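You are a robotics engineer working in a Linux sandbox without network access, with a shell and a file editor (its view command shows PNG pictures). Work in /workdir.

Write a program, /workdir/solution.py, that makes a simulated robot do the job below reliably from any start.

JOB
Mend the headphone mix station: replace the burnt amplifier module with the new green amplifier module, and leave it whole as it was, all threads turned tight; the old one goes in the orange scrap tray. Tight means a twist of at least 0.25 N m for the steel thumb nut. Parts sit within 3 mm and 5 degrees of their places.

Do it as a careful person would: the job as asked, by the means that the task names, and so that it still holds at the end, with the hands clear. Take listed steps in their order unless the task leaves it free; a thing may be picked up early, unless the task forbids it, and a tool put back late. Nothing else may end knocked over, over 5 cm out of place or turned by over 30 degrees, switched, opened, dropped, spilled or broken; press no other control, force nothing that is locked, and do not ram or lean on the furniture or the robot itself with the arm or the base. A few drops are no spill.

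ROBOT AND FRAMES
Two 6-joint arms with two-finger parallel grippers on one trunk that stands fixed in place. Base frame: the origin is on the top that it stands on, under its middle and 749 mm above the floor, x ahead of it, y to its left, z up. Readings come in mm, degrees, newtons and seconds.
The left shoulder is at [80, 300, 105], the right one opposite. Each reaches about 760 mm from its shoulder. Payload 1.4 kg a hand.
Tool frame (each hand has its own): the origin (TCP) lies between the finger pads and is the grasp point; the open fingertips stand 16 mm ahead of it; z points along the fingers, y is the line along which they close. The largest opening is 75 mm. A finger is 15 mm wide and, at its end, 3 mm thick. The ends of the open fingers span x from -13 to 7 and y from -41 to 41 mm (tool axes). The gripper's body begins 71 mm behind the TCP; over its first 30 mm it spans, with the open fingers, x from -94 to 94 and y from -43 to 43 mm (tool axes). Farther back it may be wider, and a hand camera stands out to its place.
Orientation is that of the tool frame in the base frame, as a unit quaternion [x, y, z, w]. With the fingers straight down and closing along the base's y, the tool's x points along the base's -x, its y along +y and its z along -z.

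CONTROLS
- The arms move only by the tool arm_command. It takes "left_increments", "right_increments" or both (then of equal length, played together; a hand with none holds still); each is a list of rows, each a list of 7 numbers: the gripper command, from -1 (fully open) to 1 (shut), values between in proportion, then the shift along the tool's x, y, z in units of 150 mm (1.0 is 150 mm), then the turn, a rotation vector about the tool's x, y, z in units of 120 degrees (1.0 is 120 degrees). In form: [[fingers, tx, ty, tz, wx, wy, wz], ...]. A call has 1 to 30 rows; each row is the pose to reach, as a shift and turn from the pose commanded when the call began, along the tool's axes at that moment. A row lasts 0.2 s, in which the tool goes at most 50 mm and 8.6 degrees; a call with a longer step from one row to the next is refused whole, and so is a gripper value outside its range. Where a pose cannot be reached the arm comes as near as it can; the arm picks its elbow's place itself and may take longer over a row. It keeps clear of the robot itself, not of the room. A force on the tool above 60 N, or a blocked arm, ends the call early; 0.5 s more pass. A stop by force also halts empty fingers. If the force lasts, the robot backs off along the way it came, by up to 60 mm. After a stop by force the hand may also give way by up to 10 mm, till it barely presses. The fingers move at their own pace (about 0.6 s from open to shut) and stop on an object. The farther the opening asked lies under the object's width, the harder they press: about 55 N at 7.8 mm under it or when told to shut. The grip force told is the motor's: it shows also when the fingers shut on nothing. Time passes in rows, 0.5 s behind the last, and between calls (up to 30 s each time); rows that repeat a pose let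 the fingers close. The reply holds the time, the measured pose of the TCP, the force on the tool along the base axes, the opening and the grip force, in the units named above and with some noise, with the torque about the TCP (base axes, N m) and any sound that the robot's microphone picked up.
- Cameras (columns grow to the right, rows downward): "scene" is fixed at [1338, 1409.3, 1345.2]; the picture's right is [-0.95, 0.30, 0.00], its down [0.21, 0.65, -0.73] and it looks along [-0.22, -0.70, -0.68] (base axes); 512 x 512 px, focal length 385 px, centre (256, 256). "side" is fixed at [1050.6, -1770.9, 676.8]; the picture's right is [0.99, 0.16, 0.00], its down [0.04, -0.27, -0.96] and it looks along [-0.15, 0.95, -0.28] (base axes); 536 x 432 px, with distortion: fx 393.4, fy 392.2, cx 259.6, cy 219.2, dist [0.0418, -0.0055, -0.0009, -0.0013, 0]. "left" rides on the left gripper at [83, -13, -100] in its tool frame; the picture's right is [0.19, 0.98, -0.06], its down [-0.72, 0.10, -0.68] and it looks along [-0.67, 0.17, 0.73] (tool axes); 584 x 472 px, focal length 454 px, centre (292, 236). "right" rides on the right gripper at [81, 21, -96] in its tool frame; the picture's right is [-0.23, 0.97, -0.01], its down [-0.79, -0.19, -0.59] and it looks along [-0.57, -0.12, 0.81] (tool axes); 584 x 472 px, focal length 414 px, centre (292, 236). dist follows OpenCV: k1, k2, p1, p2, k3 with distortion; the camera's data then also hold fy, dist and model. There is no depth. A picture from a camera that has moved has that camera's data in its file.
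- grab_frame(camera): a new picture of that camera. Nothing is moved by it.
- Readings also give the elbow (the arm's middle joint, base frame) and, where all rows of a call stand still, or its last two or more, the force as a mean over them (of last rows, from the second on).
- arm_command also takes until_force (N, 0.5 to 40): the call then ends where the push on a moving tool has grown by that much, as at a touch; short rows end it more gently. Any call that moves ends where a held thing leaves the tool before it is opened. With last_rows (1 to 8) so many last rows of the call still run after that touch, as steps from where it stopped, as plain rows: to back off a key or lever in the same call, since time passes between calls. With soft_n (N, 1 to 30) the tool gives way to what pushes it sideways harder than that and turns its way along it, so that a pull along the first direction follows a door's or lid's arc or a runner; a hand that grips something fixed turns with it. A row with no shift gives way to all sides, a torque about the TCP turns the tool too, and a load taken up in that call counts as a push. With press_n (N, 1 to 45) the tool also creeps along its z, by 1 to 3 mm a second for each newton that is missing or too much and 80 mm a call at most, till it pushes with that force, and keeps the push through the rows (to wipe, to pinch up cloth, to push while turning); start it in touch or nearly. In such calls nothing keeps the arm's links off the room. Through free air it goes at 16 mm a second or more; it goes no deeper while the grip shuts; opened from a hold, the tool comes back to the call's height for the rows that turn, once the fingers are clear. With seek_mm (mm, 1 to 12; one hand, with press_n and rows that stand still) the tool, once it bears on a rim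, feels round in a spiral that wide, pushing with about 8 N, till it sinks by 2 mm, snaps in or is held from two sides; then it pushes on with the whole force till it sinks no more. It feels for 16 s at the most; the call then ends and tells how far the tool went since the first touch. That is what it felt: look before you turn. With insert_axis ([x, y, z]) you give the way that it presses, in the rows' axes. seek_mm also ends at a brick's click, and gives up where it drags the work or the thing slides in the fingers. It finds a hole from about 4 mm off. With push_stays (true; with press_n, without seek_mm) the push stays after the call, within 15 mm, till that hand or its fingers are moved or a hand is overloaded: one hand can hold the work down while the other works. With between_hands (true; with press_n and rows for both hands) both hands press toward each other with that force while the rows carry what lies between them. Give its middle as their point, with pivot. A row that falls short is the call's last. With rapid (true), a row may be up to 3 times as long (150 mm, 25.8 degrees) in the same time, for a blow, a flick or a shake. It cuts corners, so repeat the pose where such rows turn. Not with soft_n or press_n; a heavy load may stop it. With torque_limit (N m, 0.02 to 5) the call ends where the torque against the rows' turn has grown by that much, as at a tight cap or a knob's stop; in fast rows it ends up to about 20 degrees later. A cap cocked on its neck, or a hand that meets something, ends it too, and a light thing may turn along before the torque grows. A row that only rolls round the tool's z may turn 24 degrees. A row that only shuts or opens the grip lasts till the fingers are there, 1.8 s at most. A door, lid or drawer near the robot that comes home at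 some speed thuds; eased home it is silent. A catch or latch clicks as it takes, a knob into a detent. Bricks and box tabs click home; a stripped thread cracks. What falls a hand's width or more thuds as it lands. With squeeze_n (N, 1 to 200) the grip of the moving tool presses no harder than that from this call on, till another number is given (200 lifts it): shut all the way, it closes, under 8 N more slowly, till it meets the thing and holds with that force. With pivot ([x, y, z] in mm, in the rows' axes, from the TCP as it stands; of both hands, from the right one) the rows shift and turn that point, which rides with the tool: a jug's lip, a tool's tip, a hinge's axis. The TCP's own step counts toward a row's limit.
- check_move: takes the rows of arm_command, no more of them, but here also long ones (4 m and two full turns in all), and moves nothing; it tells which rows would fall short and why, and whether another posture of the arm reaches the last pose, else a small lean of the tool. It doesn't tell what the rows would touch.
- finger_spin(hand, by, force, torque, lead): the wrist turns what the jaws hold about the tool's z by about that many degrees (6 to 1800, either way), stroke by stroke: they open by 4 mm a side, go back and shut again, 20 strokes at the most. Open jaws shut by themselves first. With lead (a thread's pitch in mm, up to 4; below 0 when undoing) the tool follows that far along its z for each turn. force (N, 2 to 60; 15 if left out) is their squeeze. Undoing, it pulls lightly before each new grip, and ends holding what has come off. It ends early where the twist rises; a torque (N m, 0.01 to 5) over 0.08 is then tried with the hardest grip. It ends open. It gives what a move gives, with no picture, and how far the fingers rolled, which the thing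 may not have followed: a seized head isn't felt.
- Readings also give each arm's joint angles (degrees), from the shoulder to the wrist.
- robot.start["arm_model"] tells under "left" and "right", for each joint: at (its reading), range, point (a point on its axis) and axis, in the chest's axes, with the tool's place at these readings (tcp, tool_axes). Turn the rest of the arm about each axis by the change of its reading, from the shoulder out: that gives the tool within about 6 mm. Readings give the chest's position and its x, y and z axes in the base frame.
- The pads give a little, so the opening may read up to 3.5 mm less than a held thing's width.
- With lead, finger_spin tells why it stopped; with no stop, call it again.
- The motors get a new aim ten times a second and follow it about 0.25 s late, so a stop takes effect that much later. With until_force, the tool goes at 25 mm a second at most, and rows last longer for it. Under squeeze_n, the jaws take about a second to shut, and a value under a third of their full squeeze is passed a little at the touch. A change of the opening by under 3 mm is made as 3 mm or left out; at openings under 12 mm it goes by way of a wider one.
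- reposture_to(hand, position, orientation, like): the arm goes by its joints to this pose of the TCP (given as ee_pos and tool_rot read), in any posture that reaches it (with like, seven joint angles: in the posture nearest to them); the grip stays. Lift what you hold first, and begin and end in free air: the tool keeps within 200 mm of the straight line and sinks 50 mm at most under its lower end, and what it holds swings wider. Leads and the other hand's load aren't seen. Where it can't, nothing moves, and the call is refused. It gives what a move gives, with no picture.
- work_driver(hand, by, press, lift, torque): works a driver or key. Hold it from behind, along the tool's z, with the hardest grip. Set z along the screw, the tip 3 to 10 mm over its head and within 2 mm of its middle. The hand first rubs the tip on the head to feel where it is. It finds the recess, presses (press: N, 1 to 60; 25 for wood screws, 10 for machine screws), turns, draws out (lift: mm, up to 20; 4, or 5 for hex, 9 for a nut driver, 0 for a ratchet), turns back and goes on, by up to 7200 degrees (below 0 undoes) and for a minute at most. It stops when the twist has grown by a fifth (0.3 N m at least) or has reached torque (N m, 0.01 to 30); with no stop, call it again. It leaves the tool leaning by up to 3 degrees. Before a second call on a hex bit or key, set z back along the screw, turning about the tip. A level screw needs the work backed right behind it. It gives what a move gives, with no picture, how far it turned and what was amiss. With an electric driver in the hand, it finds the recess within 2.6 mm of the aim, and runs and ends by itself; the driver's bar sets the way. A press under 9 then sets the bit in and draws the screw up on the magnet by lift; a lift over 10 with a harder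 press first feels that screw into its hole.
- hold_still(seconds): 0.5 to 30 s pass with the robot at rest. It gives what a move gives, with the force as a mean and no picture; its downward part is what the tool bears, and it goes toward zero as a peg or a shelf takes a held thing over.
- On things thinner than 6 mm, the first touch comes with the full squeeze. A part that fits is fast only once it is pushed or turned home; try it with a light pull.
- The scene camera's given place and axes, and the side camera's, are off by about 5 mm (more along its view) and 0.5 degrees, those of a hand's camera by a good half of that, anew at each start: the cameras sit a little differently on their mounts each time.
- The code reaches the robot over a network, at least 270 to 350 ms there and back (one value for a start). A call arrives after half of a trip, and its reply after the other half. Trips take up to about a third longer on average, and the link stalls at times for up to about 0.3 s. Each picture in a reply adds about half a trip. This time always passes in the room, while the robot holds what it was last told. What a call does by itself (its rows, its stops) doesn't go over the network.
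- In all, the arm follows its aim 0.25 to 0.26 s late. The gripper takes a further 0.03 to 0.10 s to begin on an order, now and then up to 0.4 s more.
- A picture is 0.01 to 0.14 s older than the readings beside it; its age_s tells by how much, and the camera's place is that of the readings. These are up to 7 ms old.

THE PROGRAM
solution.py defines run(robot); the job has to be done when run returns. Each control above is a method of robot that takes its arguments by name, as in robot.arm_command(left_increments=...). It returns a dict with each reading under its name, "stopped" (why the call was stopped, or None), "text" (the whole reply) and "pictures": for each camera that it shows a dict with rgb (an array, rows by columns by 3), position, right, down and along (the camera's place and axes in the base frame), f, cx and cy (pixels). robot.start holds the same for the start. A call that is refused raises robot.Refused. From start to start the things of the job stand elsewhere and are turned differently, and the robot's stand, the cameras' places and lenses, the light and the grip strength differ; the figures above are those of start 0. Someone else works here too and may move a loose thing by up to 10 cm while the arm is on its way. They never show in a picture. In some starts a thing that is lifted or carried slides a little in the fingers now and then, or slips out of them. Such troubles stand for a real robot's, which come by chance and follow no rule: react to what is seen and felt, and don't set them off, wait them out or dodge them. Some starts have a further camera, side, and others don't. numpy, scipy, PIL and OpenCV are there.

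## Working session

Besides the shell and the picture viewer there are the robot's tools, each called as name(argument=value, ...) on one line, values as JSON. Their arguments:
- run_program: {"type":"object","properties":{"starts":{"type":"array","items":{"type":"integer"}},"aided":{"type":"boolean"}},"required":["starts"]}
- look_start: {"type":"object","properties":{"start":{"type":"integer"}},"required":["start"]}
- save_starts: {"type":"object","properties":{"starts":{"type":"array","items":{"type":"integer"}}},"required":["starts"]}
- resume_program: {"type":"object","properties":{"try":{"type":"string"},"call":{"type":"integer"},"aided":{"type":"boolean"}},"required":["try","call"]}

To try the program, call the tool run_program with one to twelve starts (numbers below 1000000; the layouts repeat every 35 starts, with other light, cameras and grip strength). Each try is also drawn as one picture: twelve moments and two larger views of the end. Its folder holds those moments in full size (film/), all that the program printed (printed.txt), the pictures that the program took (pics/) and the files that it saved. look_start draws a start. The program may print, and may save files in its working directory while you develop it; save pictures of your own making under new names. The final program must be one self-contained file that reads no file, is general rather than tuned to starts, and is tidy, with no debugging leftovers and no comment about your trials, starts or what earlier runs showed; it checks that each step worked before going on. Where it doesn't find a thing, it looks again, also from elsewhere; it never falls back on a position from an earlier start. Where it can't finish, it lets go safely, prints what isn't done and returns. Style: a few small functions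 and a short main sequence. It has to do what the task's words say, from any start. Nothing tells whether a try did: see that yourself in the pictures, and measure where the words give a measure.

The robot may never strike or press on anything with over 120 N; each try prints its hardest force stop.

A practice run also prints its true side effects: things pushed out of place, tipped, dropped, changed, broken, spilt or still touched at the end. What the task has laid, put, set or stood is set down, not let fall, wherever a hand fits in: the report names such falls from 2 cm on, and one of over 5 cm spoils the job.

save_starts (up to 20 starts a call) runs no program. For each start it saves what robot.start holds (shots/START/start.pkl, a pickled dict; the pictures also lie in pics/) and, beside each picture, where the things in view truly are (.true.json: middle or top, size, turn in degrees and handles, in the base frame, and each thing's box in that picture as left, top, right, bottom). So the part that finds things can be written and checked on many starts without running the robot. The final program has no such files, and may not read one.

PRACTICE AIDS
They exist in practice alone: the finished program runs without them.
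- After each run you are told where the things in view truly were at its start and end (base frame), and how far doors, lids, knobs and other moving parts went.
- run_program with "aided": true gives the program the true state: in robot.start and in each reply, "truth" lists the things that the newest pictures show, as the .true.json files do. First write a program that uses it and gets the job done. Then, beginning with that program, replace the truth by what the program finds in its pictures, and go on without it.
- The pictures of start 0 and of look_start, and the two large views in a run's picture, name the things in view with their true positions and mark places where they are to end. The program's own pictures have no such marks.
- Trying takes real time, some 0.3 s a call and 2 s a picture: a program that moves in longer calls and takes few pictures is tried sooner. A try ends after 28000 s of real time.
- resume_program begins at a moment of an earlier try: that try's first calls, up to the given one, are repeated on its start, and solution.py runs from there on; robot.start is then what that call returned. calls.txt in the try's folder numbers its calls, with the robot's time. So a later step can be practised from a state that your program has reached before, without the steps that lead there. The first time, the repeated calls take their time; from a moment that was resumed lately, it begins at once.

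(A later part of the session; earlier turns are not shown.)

```bash
cd /workdir && cat src/i_handling.py src/j_job.py
```

```text
# ------------------------------------------------------------------ picking up and setting down


def watch(bench, arm, part):
    """Looks at a part that the hand is about to take, which must still be near where it was."""
    before = bench.where(part)
    seen = sight(bench, arm, arm.look()) if part.seated else locate(bench, arm.look(), part)
    if not seen or norm(log6(inv(before) @ bench.where(part))) > 30:
        part.astray = not seen
        raise Trouble(f"the {part.name} is not where it was")


def closing(arm, part, last):
    """Openings through which the fingers close gently on a part."""
    return [w for w in part.width + np.array([4, .5, -3, -6.5]) if last + 3 <= w <= arm.opening - 3] + [last]


def take(bench, arm, part, grasp):
    """Brings the fingers around a part, correcting by sight on the way, and closes them."""
    arm.grip(part.opening)
    bench.go(arm, above(bench.where(part) @ grasp, part.hover))
    watch(bench, arm, part)
    arm.straight(above(bench.where(part) @ grasp, .7 * part.hover))
    arm.settle(above(bench.where(part) @ grasp, .7 * part.hover), 2.5)
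    arm.straight(above(bench.where(part) @ grasp, 0 if part.seated else 4))
    watch(bench, arm, part)
    arm.settle(bench.where(part) @ grasp, 1.2)
    arm.grip(*closing(arm, part, 0))
    if not -3.5 < arm.width - part.width < (1.5 if part.seated else 4.5):
        if arm.width < 12 or not part.seated:
            bench.lose(part)
        arm.grip(part.opening)
        raise Trouble(f"the fingers missed the {part.name}")
    arm.part, arm.grasp = part, inv(bench.where(part)) @ arm.tool
    check_hand(arm, arm.look(), fresh=True)


def let_go(bench, arm):
    part = arm.part
    arm.relax()
    part.T, part.astray, arm.part = bench.where(part), False, None
    arm.grip(part.width + 3, part.opening)
    arm.rise(part.hover)


def set_down(bench, arm, T):
    """Lowers the held part to a pose, and on until something bears it."""
    arm.settle(shift(z=.8 * arm.part.hover) @ T @ arm.grasp, 4)
    for depth in range(6, 30, 5):
        aim = shift(z=-depth - 1.5 * arm.part.weight) @ T @ arm.grasp
        arm.straight(aim, free=False)
        if arm.tool[2, 3] > aim[2, 3] + 3:
            break
    let_go(bench, arm)


def park(bench, arm):
    """Sets the held part down on a spot that is seen to be bare."""
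    part = arm.part
    while (T := plan_spot(bench, arm, part, arm.grasp)[0]) is not None:
        bench.go(arm, shift(z=part.hover) @ T @ arm.grasp)
        check_hand(arm, view := arm.look())
        colours, seen = view.chart(bench.table)
        taken = seen & bench.footprint(part, T) & (norm((colours[..., 1:] - arm.table_hue) * (1, .6)) > .2)
        if taken.sum() < 12:
            return set_down(bench, arm, T)
        bench.bare &= ~taken
    raise Trouble(f"there is no room for the {part.name}")


def pick_up(bench, part):
    """The arm that holds a loose part, after picking it up if need be."""
    if not bench.hand_with(part):
        if part.astray:
            find(bench, part)
        arm, grasp = plan_pick(bench, part)
        take(bench, arm, part, grasp)
        arm.rise(part.hover, free=False)
        check_hand(arm, arm.look())
    return bench.hand_with(part)


def fetch(bench, part):
    """The arm that holds a loose part so that it can bring it to its goal; it may be set down on the way."""
    for _ in range(4):
        arm = pick_up(bench, part)
        if fitness(bench, arm, part, arm.grasp[None], 3).any():
            return arm
        park(bench, arm)
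    raise Trouble(f"no hand can bring the {part.name} to its place")


# ------------------------------------------------------------------ taking apart


def hold_down(bench, arm, hold):
    """Sets the shut fingers on the station and pushes; gives the posture in which they touched."""
    arm.grip(0)
    bench.travel(arm, arm.joints(shift(z=32) @ bench.station @ hold))
    sight(bench, arm, arm.look())
    arm.settle(shift(z=28) @ bench.station @ hold, 2)
    arm.straight(shift(z=-5) @ bench.station @ hold, free=False)
    touch = arm.q
    if norm((arm.tool - bench.station @ hold)[:3, 3]) > 7 or arm.push(HOLD, touch, FINGERTIPS)["stopped"]:
        raise Trouble("the station cannot be held down")
    return touch


def pull_off(bench, part):
    """Pulls a knob or module off, harder and harder, while the other hand holds the station down."""
    arm, grasp, hold = plan_pull(bench, part)
    take(bench, arm, part, grasp)
    touch, seated, start = hold_down(bench, arm.other, hold), arm.q, arm.tool
    for newtons in range(7, PULL + 1, 3):
        reply = arm.push(-newtons, seated, recoil_upright=True)
        if not arm.holds or "pop" in reply["text"] or arm.tool[2, 3] - start[2, 3] > 8 + .6 * newtons:
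            break
    else:
        raise Trouble(f"the {part.name} does not come off")
    part.seated = not arm.holds
    arm.straight(shift(z=part.hover) @ start, free=False)
    arm.other.push(0, touch, FINGERTIPS)
    arm.other.rise(32)
    check_hand(arm, view := arm.look())
    sight(bench, arm, view)


def lift_plate(bench, plate):
    arm, grasp, _ = plan_lift(bench)
    take(bench, arm, plate, grasp)
    seated, start = arm.q, arm.tool
    for newtons in (5, 9):
        arm.push(-newtons, seated, recoil_upright=True)
    plate.seated = False
    arm.straight(shift(z=plate.hover) @ start, 8, free=False)
    if arm.tool[2, 3] < start[2, 3] + plate.entry + 4:
        plate.seated = True
        raise Trouble("the faceplate does not come off")
    check_hand(arm, arm.look())


def stroke(bench, arm, nut, start, end, pace, openings, sink=0, **options):
    """Moves the fingers through the openings, then turns about the nut's axis, by pace degrees a row."""
    steps = np.r_[0, .5, np.ones(int(abs(end - start) / pace)), .5]
    yaws = start + (end - start) * np.cumsum(steps) / steps.sum()
    rises = (yaws - start) / 360 * (openings[-1] < nut.width)
    aims = list(arm.aims(arm.joints(bench.where(nut) @ level(0, 0, rises - sink, yaws - yaw_of(arm.grasp @ DOWN)) @ arm.grasp)))
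    still = arm.command if openings[-1] < nut.width else arm.q + arm.lag[:, 0]
    nut.rise = np.clip(nut.rise + rises[-1], 0, nut.entry)
    return arm.send([still] * len(openings) + aims, openings + openings[-1:] * len(aims), rapid=True, **options)


def swing_back(bench, arm, nut, start, end):
    """Opens the fingers, turns them back and centres them on the nut again."""
    arm.grasp = nut.grasp(0, 0)
    stroke(bench, arm, nut, start, end, 23, [arm.opening, nut.opening - 3])
    watch(bench, arm, nut)
    arm.settle(bench.where(nut) @ nut.grasp(end, 0), 1.5)


def comes_off(arm):
    """Tries a light pull on what the hand holds."""
    posture, height = arm.q, arm.tool[2, 3]
    arm.push(-4, posture, recoil_upright=True)
    if arm.tool[2, 3] > height + 2.5:
        arm.push(-7, posture, recoil_upright=True)
    if arm.tool[2, 3] > height + 6:
        return True
    arm.push(0, posture)


def unscrew(bench, nut):
    arm, low, high, entries = plan_turning(bench, nut, bench.arms)
    start, turned = entries[0], 0
    take(bench, arm, nut, nut.grasp(start, 0))
    while turned < 3600:
        end = high if turned else min(start + 25, high)
        stroke(bench, arm, nut, start, end, 14 if turned else 4, closing(arm, nut, 19 if turned > 25 else 0))
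        if not arm.holds:
            bench.lose(nut)
            raise Trouble(f"the {nut.name} has fallen off")
        turned += end - start
        if turned > 720 and comes_off(arm):
            nut.seated = False
            arm.rise(nut.hover - 8)
            return check_hand(arm, arm.look(), fresh=True)
        swing_back(bench, arm, nut, end, start := low)
    raise Trouble(f"the {nut.name} does not come off")


def take_off(bench, part, detach):
    if part.seated:
        detach(bench, part)
    park(bench, pick_up(bench, part))


def scrap(bench, module):
    """Pulls the burnt module, stands it in the tray and sees that it stays there."""
    if module.seated:
        pull_off(bench, module)
    arm = fetch(bench, module)
    for _ in range(2):
        T = max(goals(bench, module), key=lambda T: bench.ease(arm, module, T, arm.grasp, 3) - arm.miss(T @ arm.grasp) / 20)
        bench.go(arm, shift(z=module.hover) @ T @ arm.grasp)
        watch(bench, arm, bench.tray)
    set_down(bench, arm, T)
    if not locate(bench, arm.look(), module):
        find(bench, module)
    if not in_tray(bench, module):
        raise Trouble(f"the {module.name} is not in the tray")


def in_tray(bench, part):
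    return np.abs(apply(inv(bench.tray.T) @ part.T, part.pinch)).max() < 38


# ------------------------------------------------------------------ putting together


def seat_in_view(bench, arm):
    """Where the seat of the held part lies, by the camera on the same hand."""
    check_hand(arm, view := arm.look())
    if not sight(bench, arm, view):
        raise Trouble("the station is not where it was")
    return bench.station @ arm.part.home


def post_watcher(bench, arm):
    """Puts the other camera where it sees the case, which the held faceplate will hide; gives what to use for seat_in_view."""
    watcher, points = arm.other, apply(bench.station, grid(range(-110, 111, 55), (-65, 0, 65), (0, 25)).T)
    way = np.linspace(arm.q, arm.joints(bench.station @ shift(z=30) @ arm.grasp), 4)
    bench.travel(watcher, viewpoint(bench, watcher, points, np.ones(len(points)), 260, way)[2])
    watcher.relax()
    if not sight(bench, watcher, watcher.look()):
        raise Trouble("the station is not where it was")
    camera = watcher.tool @ watcher.mount

    def seat_from_aside(bench, arm):
        check_hand(arm, arm.look())
        view, held = watcher.look(), bench.where(arm.part)
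        view.camera = camera
        match = view.fit(arm.part.edges, view.slide(arm.part.edges, held, 21)[1], [3, 3, 3, 1, 1, 1], prior=held)
        return held @ inv(match.T) @ bench.station if match.count > 60 else bench.station
    return seat_from_aside


def touch_down(bench, arm, misses, seat_seen=seat_in_view):
    """Lowers the held part onto its seat by sight, after misses a little to one side; gives how far it has left to go."""
    part = arm.part
    aside = part.play * np.sqrt(max(misses - 1, 0)) * np.array([np.cos(2.4 * misses), np.sin(2.4 * misses)])
    for k in range(16):
        seat = seat_seen(bench, arm) @ shift(*aside)
        if norm(apply(arm.grasp, PAD) - part.pinch) > 7.5:
            raise Trouble(f"the {part.name} has slid in the fingers")
        touch = seat @ shift(z=part.entry)
        over = bench.calibration.tool(arm.side, arm.joints(touch @ arm.grasp) - arm.dip(6))
        if arm.miss(over) > 1.8:
            arm.straight(over, 8)
            arm.settle(over, 1.3)
        elif not arm.trim(touch, .15 + .15 * part.play + .02 * k):
            break
    arm.follow([arm.q + arm.dip((bench.where(part) - touch)[2, 3] + 5)], 3, free=False)
    return seat


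def enter(bench, arm, newtons, *seat_seen):
    """Lowers the held part onto its seat and pushes, until it goes in; gives the arm's posture there."""
    part = arm.part
    bench.travel(arm, arm.joints(bench.station @ part.home @ shift(z=part.hover) @ arm.grasp))
    for misses in range(8):
        seat = touch_down(bench, arm, misses, *seat_seen)
        home = arm.joints(shift(z=(seat - bench.where(part))[2, 3]) @ arm.tool)
        for force in (newtons, 0):
            arm.push(force, home)
        if arm.holds and (bench.where(part) - seat)[2, 3] < 2 + part.entry / 5:
            part.seated, part.rise = True, 0
            return home
        arm.straight(seat @ shift(z=part.entry + 14) @ arm.grasp, free=False)
    raise Trouble(f"the {part.name} does not go in")


def push_home(bench, part):
    """Mounts a knob or module, and pushes and turns it until it is seen to sit right."""
    if part.seated:
        arm = max(bench.arms, key=lambda arm: fitness(bench, arm, part, part.grasps()).max())
    else:
        arm = fetch(bench, part)
        bench.rest(arm.other)
        home = enter(bench, arm, 22)
        for force in (32, 0):
            arm.push(force, home)
        let_go(bench, arm)
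    for newtons in (38, 45, 45, None):
        part.rise, spin = seat_error(bench, arm, part)
        if part.rise < 1 and abs(spin) < 3:
            return
        raise Trouble(f"the {part.name} does not sit right")


def lay_plate(bench, plate):
    arm = fetch(bench, plate)
    enter(bench, arm, 1, post_watcher(bench, arm))
    let_go(bench, arm)


def start_thread(bench, nut):
    """Sets a nut on its stud and turns it until the thread holds; gives the arm and the ends of its stroke."""
    arm, low, high, entries = plan_turning(bench, nut, [fetch(bench, nut)])
    yaw = entries[-1]
    arm.grasp = turn(2, yaw - yaw_of(arm.grasp @ DOWN)) @ arm.grasp
    bench.go(arm, bench.station @ nut.home @ shift(z=nut.hover) @ arm.grasp)
    for misses in range(6):
        touch_down(bench, arm, misses)
        return arm, low, high, yaw


def screw_on(bench, nut):
    pass


# ------------------------------------------------------------------ the job


def recover(bench):
    """Takes all force out of the arms, lets go of what is mounted, and gets the hands clear."""
    for arm in sorted(bench.arms, key=lambda arm: arm.part is None):
        arm.relax()
        if arm.part and arm.part.seated:
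            let_go(bench, arm)
        elif arm.part and not arm.holds:
            bench.lose(arm.part)
        if not arm.part and arm.width > 3:
            arm.grip(max(arm.opening, 45))
        if bench.gap(arm, arm.q) < 12:
            arm.rise(25)


def attempt(bench, step, *arguments):
    """Does a step, and again from where things stand if it fails."""
    bench.caution = 0
    for tries_left in range(6, -1, -1):
        try:
            return step(bench, *arguments)
        except Trouble as trouble:
            bench.caution += 4 if isinstance(trouble, OutOfReach) else 1
            if not tries_left:
                raise
        with contextlib.suppress(Trouble):
            recover(bench)


def steps(bench):
    yield "find the station, the tray and the new module", prepare
    for knob in bench.knobs:
        yield f"take off the {knob.name}", take_off, knob, pull_off
    for nut in bench.nuts:
        yield f"take off the {nut.name}", take_off, nut, unscrew
    yield "take off the faceplate", take_off, bench.plate, lift_plate
    yield "put the burnt module in the scrap tray", scrap, bench.old
    yield "plug in the new module", push_home, bench.new
    yield "put the faceplate back", lay_plate, bench.plate
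    for nut in bench.nuts:
        yield f"screw the {nut.name} tight", screw_on, nut
    for knob in bench.knobs:
        yield f"put the {knob.name} back", push_home, knob


def prepare(bench):
    survey(bench)
    bench.reserved = room_in(~bench.footprint(bench.plate, plan_lift(bench)[2])) < 20
```

```bash
cd /workdir && cat src/c_parts.py src/f_bench.py
```

```text
# ------------------------------------------------------------------ the parts
# The station's frame lies in the middle of the faceplate's top, x along the knobs, y towards the meter.

PLATE_TOP = 43  # over the table
BLACK, GREY, WHITE, CREAM = (30, 30, 30), (150, 140, 145), (235, 225, 225), (240, 200, 140)
KNOB_COLOURS = {"red": (200, 30, 40), "yellow": (235, 185, 30), "green": (30, 140, 60),
                "blue": (25, 70, 170), "white": WHITE}
SHAFTS = [np.array([x, -32., 0]) for x in range(-84, 85, 42)]
STUDS = [np.array([x, 34., 0]) for x in (-86, 86)]
BOARD = -30.3  # the circuit board's top


def finger_edges(width):
    def model(eye):
        edges = []
        for s in (-1, 1):
            tip, knee, root, back, heel, front = (np.array([x, s * (width / 2 + y), z]) for x, y, z in (
                (6.6, 2.94, 14.4), (6.73, 7.53, -12.55), (7.2, 25, -55.3), (-6.7, 0, 14.4), (-40, 1.1, -30), (6.6, 0, 14.4)))
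            edges += [line(tip + .08 * (knee - tip), knee + .1 * (tip - knee), (0, s, 0), n=12),
                      line(knee + .08 * (root - knee), root + .2 * (knee - root), (0, s, 0), n=14),
                      line(front + (0, .8 * s, .3), front + (0, 2 * s, .3), (0, 0, 1), n=2)]
            if s * eye[1] < width / 2 - 4:
                edges += [line(back + .1 * (heel - back), heel, (0, -s, 0), n=16),
                          line(front + .15 * (back - front), back + .2 * (front - back), (0, -s, 0), n=5)]
        return np.vstack(edges)
    return model


def finger_hulls(width):
    """Convex pieces of the fingers and their slide, in the tool's frame."""
    cuts = [(15.5, -7, 3), (-12.5, -26, 7.6), (-56, -50, 26), (-90, -50, 27)]
    hulls = [[(x, s * (width / 2 + y), z) for z, back, thick in pair for x in (7, back) for y in (0, thick)]
             for s in (-1, 1) for pair in zip(cuts, cuts[1:])]
    return hulls + [list(itertools.product((7, -60), (-70, 70), (-62, -100)))]


class Part:
    """A thing with an edge model, whose frame lies in the middle of its underside.

    solids: its boxes.  patch: middle and radius of a patch of its colour.  lies: the tilts at which it can rest.
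    spins: turns that change only its markings.  pinch, width, yaws, pitches: where and how it is grasped.
    entry: how high over its seat it first touches.  slant: how far from a resting tilt it may be seen.
    lean: how far the hand may lean while it mounts the part.  hover: how far the hand rises to be clear.
    play: how far off its seat it may be and still go in.
    """

    lies, spins, slant, weight, lean, hover, play = [SAME], [0], 1, 0, 40, 38, .8
    yaws, pitches = range(0, 360, 15), (0, -12, 12, -25, 25, -45, 45, -90, 90, -135, 135)

    def __init__(self, name, colour, home=SAME, seated=True):
        self.name, self.colour, self.home, self.seated = name, colour, home, seated
        self.T, self.astray = None, not seated  # where it lies loose, and whether that needs a fresh look
        self.rise = 0  # how high over its seat it is mounted

    @property
    def opening(self):
        return self.width + 15

    @property
    def corners(self):
        return np.vstack([grid(*zip(*solid)).T for solid in self.solids])

    def grasp(self, yaw, pitch):
        """The tool's pose in the part's frame; takes arrays as well."""
        rise = np.interp(np.abs(pitch), (0, 45, 135), (0, 4.5, -1.5))
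        return shift(*self.pinch) @ level(0, 0, rise, yaw) @ turn(1, pitch) @ shift(*PAD) @ DOWN

    def grasps(self):
        return self.grasp(*grid(self.yaws, self.pitches))


class Knob(Part):
    solids, patch = [((-10.5, -10.5, 0), (10.5, 10.5, 22))], ((0, 0, 11), 12)
    lies, spins = [SAME, turn(0, 93), turn(0, 180)], range(0, 360, 15)
    pinch, width, entry = (0, 0, 10.5), 20.6, 14.4
    PROFILE = [(12.35, 0), (12.35, 2), (10.4, 3.5), (10.4, 21.1), (9.5, 22)]

    def edges(self, eye):
        paint, width = (BLACK, 2.2) if self.colour[1] > 150 else (WHITE, 2.6)
        paint, hue = contrast(paint, self.colour), contrast(self.colour, GREY) * (0, 1, 1)
        edges = [turned(eye, self.PROFILE, hue / norm(hue) if norm(hue) > .5 else ANY)]
        if eye[2] > 35:
            edges += [stripe((0, .5, 22.5), (0, 10, 22.5), width, paint, 6), line((-.6, 0, 22.5), (.6, 0, 22.5), (0, -1, 0), paint, 2)]
        if eye[1] > 10 + abs(eye[0]) / 2:
            edges += [line((s * width / 2, 10.65, 6), (s * width / 2, 10.65, 20), (s, 0, 0), paint, 7) for s in (-1, 1)]
        return unhidden(np.vstack(edges), eye, [(0, 0, 10.3, 0, 21), (0, 0, 12, 0, 2)])


class Nut(Part):
    solids, patch = [((-12, -12, 0), (12, 12, 15))], ((0, 0, 10), 13)
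    lies = [SAME, turn(0, 48), turn(0, 90), turn(0, 180)]
    pinch, width, entry, lean, hover = (0, 0, 9.5), 24.5, 6.9, 10, 24
    PROFILE = [(7.4, 0), (7.4, 5), (11.95, 5), (12.8, 5.9), (12.8, 13.9), (11.95, 14.9)]

    def edges(self, eye):
        edges = [turned(eye, self.PROFILE), circle((0, 0, 14.9 * (eye[2] > 7)), 3.2, contrast(BLACK, GREY), 10),
                 facing(circle((0, 0, 14.9), 11.95, n=32) if eye[2] > 7 else circle((0, 0, 0), 7.4), eye)]
        return unhidden(np.vstack(edges), eye, [(0, 0, 12.3, 5.5, 14.4), (0, 0, 7.2, .3, 6)])


class Module(Part):
    solids, patch = [((-15, -15, 6), (15, 15, 24)), ((-10, -3, 0), (10, 3, 6))], ((0, 0, 15), 17)
    lies = [SAME, turn(0, 21), turn(0, 40), turn(0, 90), turn(0, 180)]
    spins = yaws = (0, 90, 180, 270)
    pinch, width, entry, slant, play = (0, 0, 16.5), 30, 5, 10, .45
    LETTERS = [(-9.7, 2.2, -7.6, 8.3), (-4.9, 2.2, -7, 8.3), (-2.65, 2.2, -2.65, 8.3), (2.7, 2.2, 2.7, 8.3),
               (5.4, 2.2, 5.4, 8.3), (-1.7, 7.7, -.3, 2.9), (1.7, 7.7, .3, 2.9), (6, 8.1, 9, 8.1),
               (-8, -8.4, -4.7, -8.4), (-.9, -8.7, -.9, -3.5), (3.3, -3.5, 5, -8.3), (7.3, -3.5, 5.6, -8.3)]

    def __init__(self, name, colour, burnt):
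        super().__init__(name, colour, shift(0, 24, -30), seated=burnt)
        self.lean = 360 if burnt else self.lean
        ink = contrast((210, 210, 170), colour)
        self.letters = np.vstack([stripe((x0, y0, 24), (x1, y1, 24), 1.22, ink, 2)
                                  for x0, y0, x1, y1 in self.LETTERS[:2 if burnt else None]])

    def edges(self, eye):
        edges = [self.letters] * int(eye[2] > 24 + .15 * norm(eye)) + [rectangle((0, 0, 0), 20, 6, step=1.5)] * int(eye[2] < 0)
        for T in turn(2, self.spins):
            x, y, z = apply(T.T, eye)
            for a, b, out, next_face_seen in (((14.7, -13, 23.7), (14.7, 13, 23.7), (1, 0, 1), z > 24),
                                              ((14.7, -13, 6), (14.7, 13, 6), (1, 0, -1), z < 6),
                                              ((14.7, 14.7, 8), (14.7, 14.7, 22.5), (1, 1, 0), y > 15)):
                if x > 15 or next_face_seen:
                    edges.append(line(*apply(T, (a, b, out)), n=4 if x > 15 and next_face_seen else 8))
        return np.vstack(edges)


class Tray(Part):
    solids = [((-45, y, 0), (45, y + 4, 22)) for y in (-45, 41)] + [((x, -45, 0), (x + 4, 45, 22)) for x in (-45, 41)]
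    patch, slant, floor = ((0, 0, 11), 45), 4, 4

    def edges(self, eye):
        outside = contrast(self.colour, GREY)
        return np.vstack([facing(rectangle((0, 0, 22), 90, 90, outside), eye, -1), facing(rectangle((0, 0, 22), 90, 90), eye),
                          facing(rectangle((0, 0, 0), 90, 90, outside), eye), rectangle((0, 0, 22), 82, 82, step=7)])


class Plate(Part):
    """The faceplate; its frame is the station's."""

    solids, patch = [((-110, -65, -3), (110, 65, 0)), ((-29.9, 11.1, 0), (29.9, 40.9, 19.5))], (SHAFTS[3] + (0, 0, 4), 17)
    pinch, width, yaws, pitches = (0, 26, 8), 30, (0, 180), (0, -12, 12, -25, 25)
    entry, slant, weight, play, hover = 18.4, 4, 4.8, 1.5, 44

    def __init__(self):
        super().__init__("faceplate", (70, 100, 165))
        edges = [rectangle((0, 0, 0), 219.3, 129.5, step=5.5),
                 rectangle((0, 26, 20), 52.3, 22.3, contrast(CREAM, (60, 50, 50)), 4),
                 rectangle((0, 26, 0), 60, 30, contrast(BLACK, GREY), 4.5)]
        for colour, at in zip(KNOB_COLOURS.values(), SHAFTS):
            edges += [circle(at, 17, contrast(colour, GREY), 32), circle(at, 14, contrast(GREY, colour), 20),
                      circle(at + (0, 21.5, 0), 1.75, contrast(BLACK, GREY), 6)]
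        self.print, self.fittings = np.vstack(edges), []

    def edges(self, eye):
        edges, cylinders = [self.print], []
        for part in self.fittings:
            at = part.home[:3, 3]
            if part.seated and isinstance(part, Knob):
                edges += [flanks(eye, at, 10.5, 5, 18), facing(circle(at + (0, 0, 21.3), 10.3), eye, -1)]
                cylinders += [(*at[:2], 9, 0, 21), (*at[:2], 11.5, 0, 4)]
            elif part.seated:
                cylinders.append((*at[:2], 12.5, 6, 18))
        return unhidden(np.vstack(edges), eye, cylinders, self.solids[1:])


class Case(Part):
    """The open case: rim, tracks, resistors, potentiometers and studs.  Its frame is the station's."""

    WALLS = [((-110, y, -43), (110, y + 3, -4)) for y in (-65, 62)] + [((x, -65, -43), (x + 3, 65, -4)) for x in (-110, 107)]
    PINS = [(at - 3, at + (3, 3, top)) for places, top in ((SHAFTS, 15.4), (STUDS, 7)) for at in places]
    solids = WALLS + PINS + [((-110, -65, -43), (110, 65, BOARD)), ((-16, 8, BOARD), (16, 40, -24))]
    solids += [(at - (8, 8, 30), at + (8, 8, -6)) for at in SHAFTS + STUDS]
    patch, slant = ((0, 0, -20), 60), 4

    def __init__(self):
        super().__init__("case", (30, 85, 40))
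        track, resistor = (contrast(colour, self.colour) for colour in ((90, 170, 100), (170, 150, 110)))
        edges = [rectangle((0, 0, -3), 219, 129.3, step=6), rectangle((0, 0, -3), 213.8, 123.8, step=9)]
        for s in (-1, 1):
            edges += [stripe((s * 14, -1.05, BOARD), (s * 83, -1.05, BOARD), 1.47, track, 12),
                      stripe((s * 8, -3.46, BOARD), (s * 38, -3.46, BOARD), 1.47, track, 4)]
            edges += [rectangle((s * x, y, -27.8), 8.5, 2.6, resistor) for x in (45, 60) for y in (51.85, 44.9, -5.8)]
        for x, y, _ in SHAFTS:
            edges += [stripe((x, -22, BOARD), (x, -8 if abs(x) == 42 else -2, BOARD), 1.47, track, 5), circle((x, y, -7.94), 8.7, n=16)]
        self.inside = np.vstack(edges)

    def edges(self, eye):
        edges = [self.inside] + [facing(circle(at + (0, 0, 6.9), 2.1, n=10), eye, -1) for at in STUDS]
        cylinders = [(*at[:2], 6, -30, -3) for at in STUDS]
        for at in SHAFTS:
            edges += [facing(circle(at + (0, 0, 15.4), 2.2, n=10), eye, -1), flanks(eye, at, 3.4, -6, 0, n=2)]
            cylinders += [(*at[:2], 8.8, -30, -8.8), (*at[:2], 3, -8, 13)]
        return unhidden(np.vstack(edges), eye, cylinders, self.WALLS + [((-17, 7, -30), (17, 41, -6))])


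# ------------------------------------------------------------------ the bench

REST = {"left": np.array([15, -30, 110, 70, 0, 0.]), "right": np.array([-15, -30, 110, 70, 0, 0.])}
TRUNK = [((-50, -50, -30), (50, 50, 110)), ((-72, -16, 0), (12, 16, 800))]
UNEXPLORED = [((120, -900, -50), (900, 900, 75)), ((-900, -900, -50), (900, -420, 75)), ((-900, 420, -50), (900, 900, 75))]
BOUNDS = [((510, -900, 0), (900, 900, 900)), ((-900, -900, 0), (-210, 900, 900))]


def boxes_at(T, solids):
    return [(T @ shift(*np.add(low, high) / 2), np.subtract(high, low) / 2) for low, high in solids]


class Bench:
    """What is known of the table and the things on it, and the arms' ways among them."""

    def __init__(self, robot):
        self.calibration = Calibration()
        self.arms = left, right = [Arm(robot, side, self.calibration) for side in SHOULDER]
        left.other, right.other = right, left
        self.knobs = [Knob(name + " knob", colour, shift(x, y, 1)) for (name, colour), (x, y, _) in zip(KNOB_COLOURS.items(), SHAFTS)]
        self.nuts = [Nut(name + " thumb nut", (45, 45, 50), shift(*at)) for name, at in zip(("left", "right"), STUDS)]
        self.old, self.new = Module("burnt module", (50, 35, 18), True), Module("new module", (30, 130, 55), False)
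        self.case, self.plate, self.tray = Case(), Plate(), Tray("scrap tray", (205, 105, 40), seated=False)
        self.plate.fittings = self.knobs + self.nuts
        self.small = [self.old, self.new, *self.plate.fittings]
        self.parts = [self.case, self.plate, self.tray, *self.small]
        self.explored = False
        self.top, self.bare = np.zeros((2, *CHART.shape[:2]), bool)  # where the table is, and where it is bare
        self.reserved = np.zeros_like(self.bare)  # kept free for the faceplate
        self.caution = 0  # grows when the robot's own guard objects to a move
        self.random = np.random.default_rng(0)

    @property
    def station(self):
        return self.calibration.station

    @property
    def table(self):
        return self.station[2, 3] - PLATE_TOP if self.explored else -5

    def hand_with(self, part):
        return next((arm for arm in self.arms if arm.part is part), None)

    def where(self, part):
        if part.seated:
            return self.station @ part.home @ shift(z=part.rise)
        arm = self.hand_with(part)
        return arm.tool @ inv(arm.grasp) if arm else part.T

    def lose(self, part):
        """Notes that a part has come loose somewhere below where it was."""
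        part.T, part.seated, part.astray = self.where(part), False, True
        part.T[2, 3] = self.table
        if arm := self.hand_with(part):
            arm.part = None

    def footprint(self, part, T=None):
        cells = (apply(self.where(part) if T is None else T, part.corners) - CHART[0, 0])[:, :2] / CELL
        return cv2.fillConvexPoly(np.zeros(self.bare.shape, np.uint8), cv2.convexHull(np.int32(cells.round())), 1) > 0

    def standing(self):
        """The parts that lie or sit at a known place, in the open."""
        inside = [self.case, self.old, self.new] * self.plate.seated
        return [part for part in self.parts * self.explored
                if not self.hand_with(part) and (part not in inside if part.seated else part.T is not None)]

    def boxes(self, skip=None):
        boxes = boxes_at(SAME, TRUNK + (UNEXPLORED + BOUNDS) * (not self.explored))
        boxes += boxes_at(self.station, [((-110, -65, -43), (110, 65, -3))] + Case.PINS) * (self.explored and self.plate.seated)
        return boxes + [box for part in self.standing() if part is not skip for box in boxes_at(self.where(part), part.solids)]

    def gap(self, arm, q, width=None, skip=None, floor=None, other=None):
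        """The arm's clearance from the things, and from the other arm in this posture; for one posture or many."""
        centres, radii = spheres(arm, q, width)
        gaps = [gap_to_itself(centres, radii)]
        centres, radii = centres[..., :-2, :], radii[:-2]
        gaps += [gap_to_boxes(centres, radii, self.boxes(skip)), (centres[..., 2] - radii).min(-1) - (self.table if floor is None else floor)]
        for true in (True, False) * (other is not None):
            gaps.append(gap_to_spheres(*spheres(arm, q, width, true), *spheres(arm.other, other, true=true)) - 4 * true)
        return np.nan_to_num(np.min(gaps, 0), nan=-99)

    def route(self, arm, goal, margin):
        """Waypoints of a clear way to a posture, from two random trees that grow together; or None."""
        ends, gap = np.array([arm.q, goal]), functools.partial(self.gap, arm, other=arm.other.q)
        end_gaps, least_slack = gap(ends), min(slack(ends).min() - .1, 1)

        def advance(a, b):
            q = np.linspace(a, b, int(np.abs(b - a).max() / 1.5) + 2)
            wanted = np.minimum((end_gaps - 1.5 + .35 * np.abs(q[:, None] - ends).max(-1)).min(-1), margin)
            for k in range(0, len(q), 16):
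                bad = (gap(q[k:k + 16]) < wanted[k:k + 16]) | (slack(q[k:k + 16]) < least_slack)
                if bad.any():
                    return q[max(k + bad.argmax() - 3, 0)]
            return b

        def grow(tree, aim):
            branch = tree[norm((np.array([path[-1] for path in tree]) - aim) * (1, 1, 1, .6, .5, .3)).argmin()]
            tree.append(branch + [advance(branch[-1], aim)])
            return tree[-1]

        trees = [[[end]] for end in ends]
        for k in range(200):
            aim = trees[k % 2][-1 if k % 3 else self.random.integers(len(trees[k % 2]))][-1]
            if k:
                aims = aim + self.random.normal((0, -2, 0, 0, 0, 0), 4 + k % 5 * min(k, 4), (24, 6))
                aim = aims[np.argmax(np.minimum(gap(aims), 90) - 99 * (slack(aims) < 2))]
            first = grow(trees[k % 2], aim)
            second = grow(trees[1 - k % 2], first[-1])
            if np.array_equal(first[-1], second[-1]):
                path = (first + second[-2::-1])[::1 - k % 2 * 2]
                for _ in range(30 * (k > 0)):
                    i, pull = self.random.integers(1, len(path) - 1), self.random.choice([.3, .6, 1])
                    q = path[i] + pull * ((path[i - 1] + path[i + 1]) / 2 - path[i])
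                    if all(np.array_equal(advance(path[j], q), q) for j in (i - 1, i + 1)):
                        path[i:i + 1] = [] if pull == 1 and len(path) > 3 else [q]
                return path[1:]

    def travel(self, arm, goal):
        for margin in (25, 35, 25, 14) * int(self.gap(arm, goal, other=arm.other.q) > -1):
            with contextlib.suppress(OutOfReach):
                if waypoints := self.route(arm, goal, margin):
                    return arm.follow(waypoints)
        raise OutOfReach(f"the {arm.side} arm finds no clear way")

    def rest(self, arm):
        if np.abs(arm.q - REST[arm.side]).max() > 5:
            self.travel(arm, REST[arm.side])

    def go(self, arm, T):
        """Brings the tool to a pose, with the other arm out of the way."""
        self.rest(arm.other)
        self.travel(arm, arm.joints(T))

    def ease(self, arm, part, T, grasp, lenience=0, rise=None):
        """How comfortably the arm grasps the part at T and rises from there, for many poses or grasps; -99 if not at all."""
        low, high = (arm.joints(shift(z=z) @ T @ grasp).reshape(-1, 6) for z in (0, rise or part.hover))
        room = np.minimum(slack(low), slack(high)) - 3 + lenience
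        ok = np.flatnonzero(room > 0)
        floor = apply(T.reshape(-1, 4, 4)[0], part.corners)[:, 2].min()
        gap, own = np.full((2, len(low)), -99.)
        gap[ok] = np.minimum(*(self.gap(arm, q[ok], part.opening, part, floor) for q in (low, high))) + lenience
        own[ok] = np.minimum(*(gap_to_itself(*spheres(arm, q[ok], part.opening, False)) for q in (low, high))) - self.caution + lenience
        return np.where((gap > 0) & (own > 8), np.minimum(room, 12) + np.minimum(gap, 4) + np.minimum(own, 30) / 3, -99)
```

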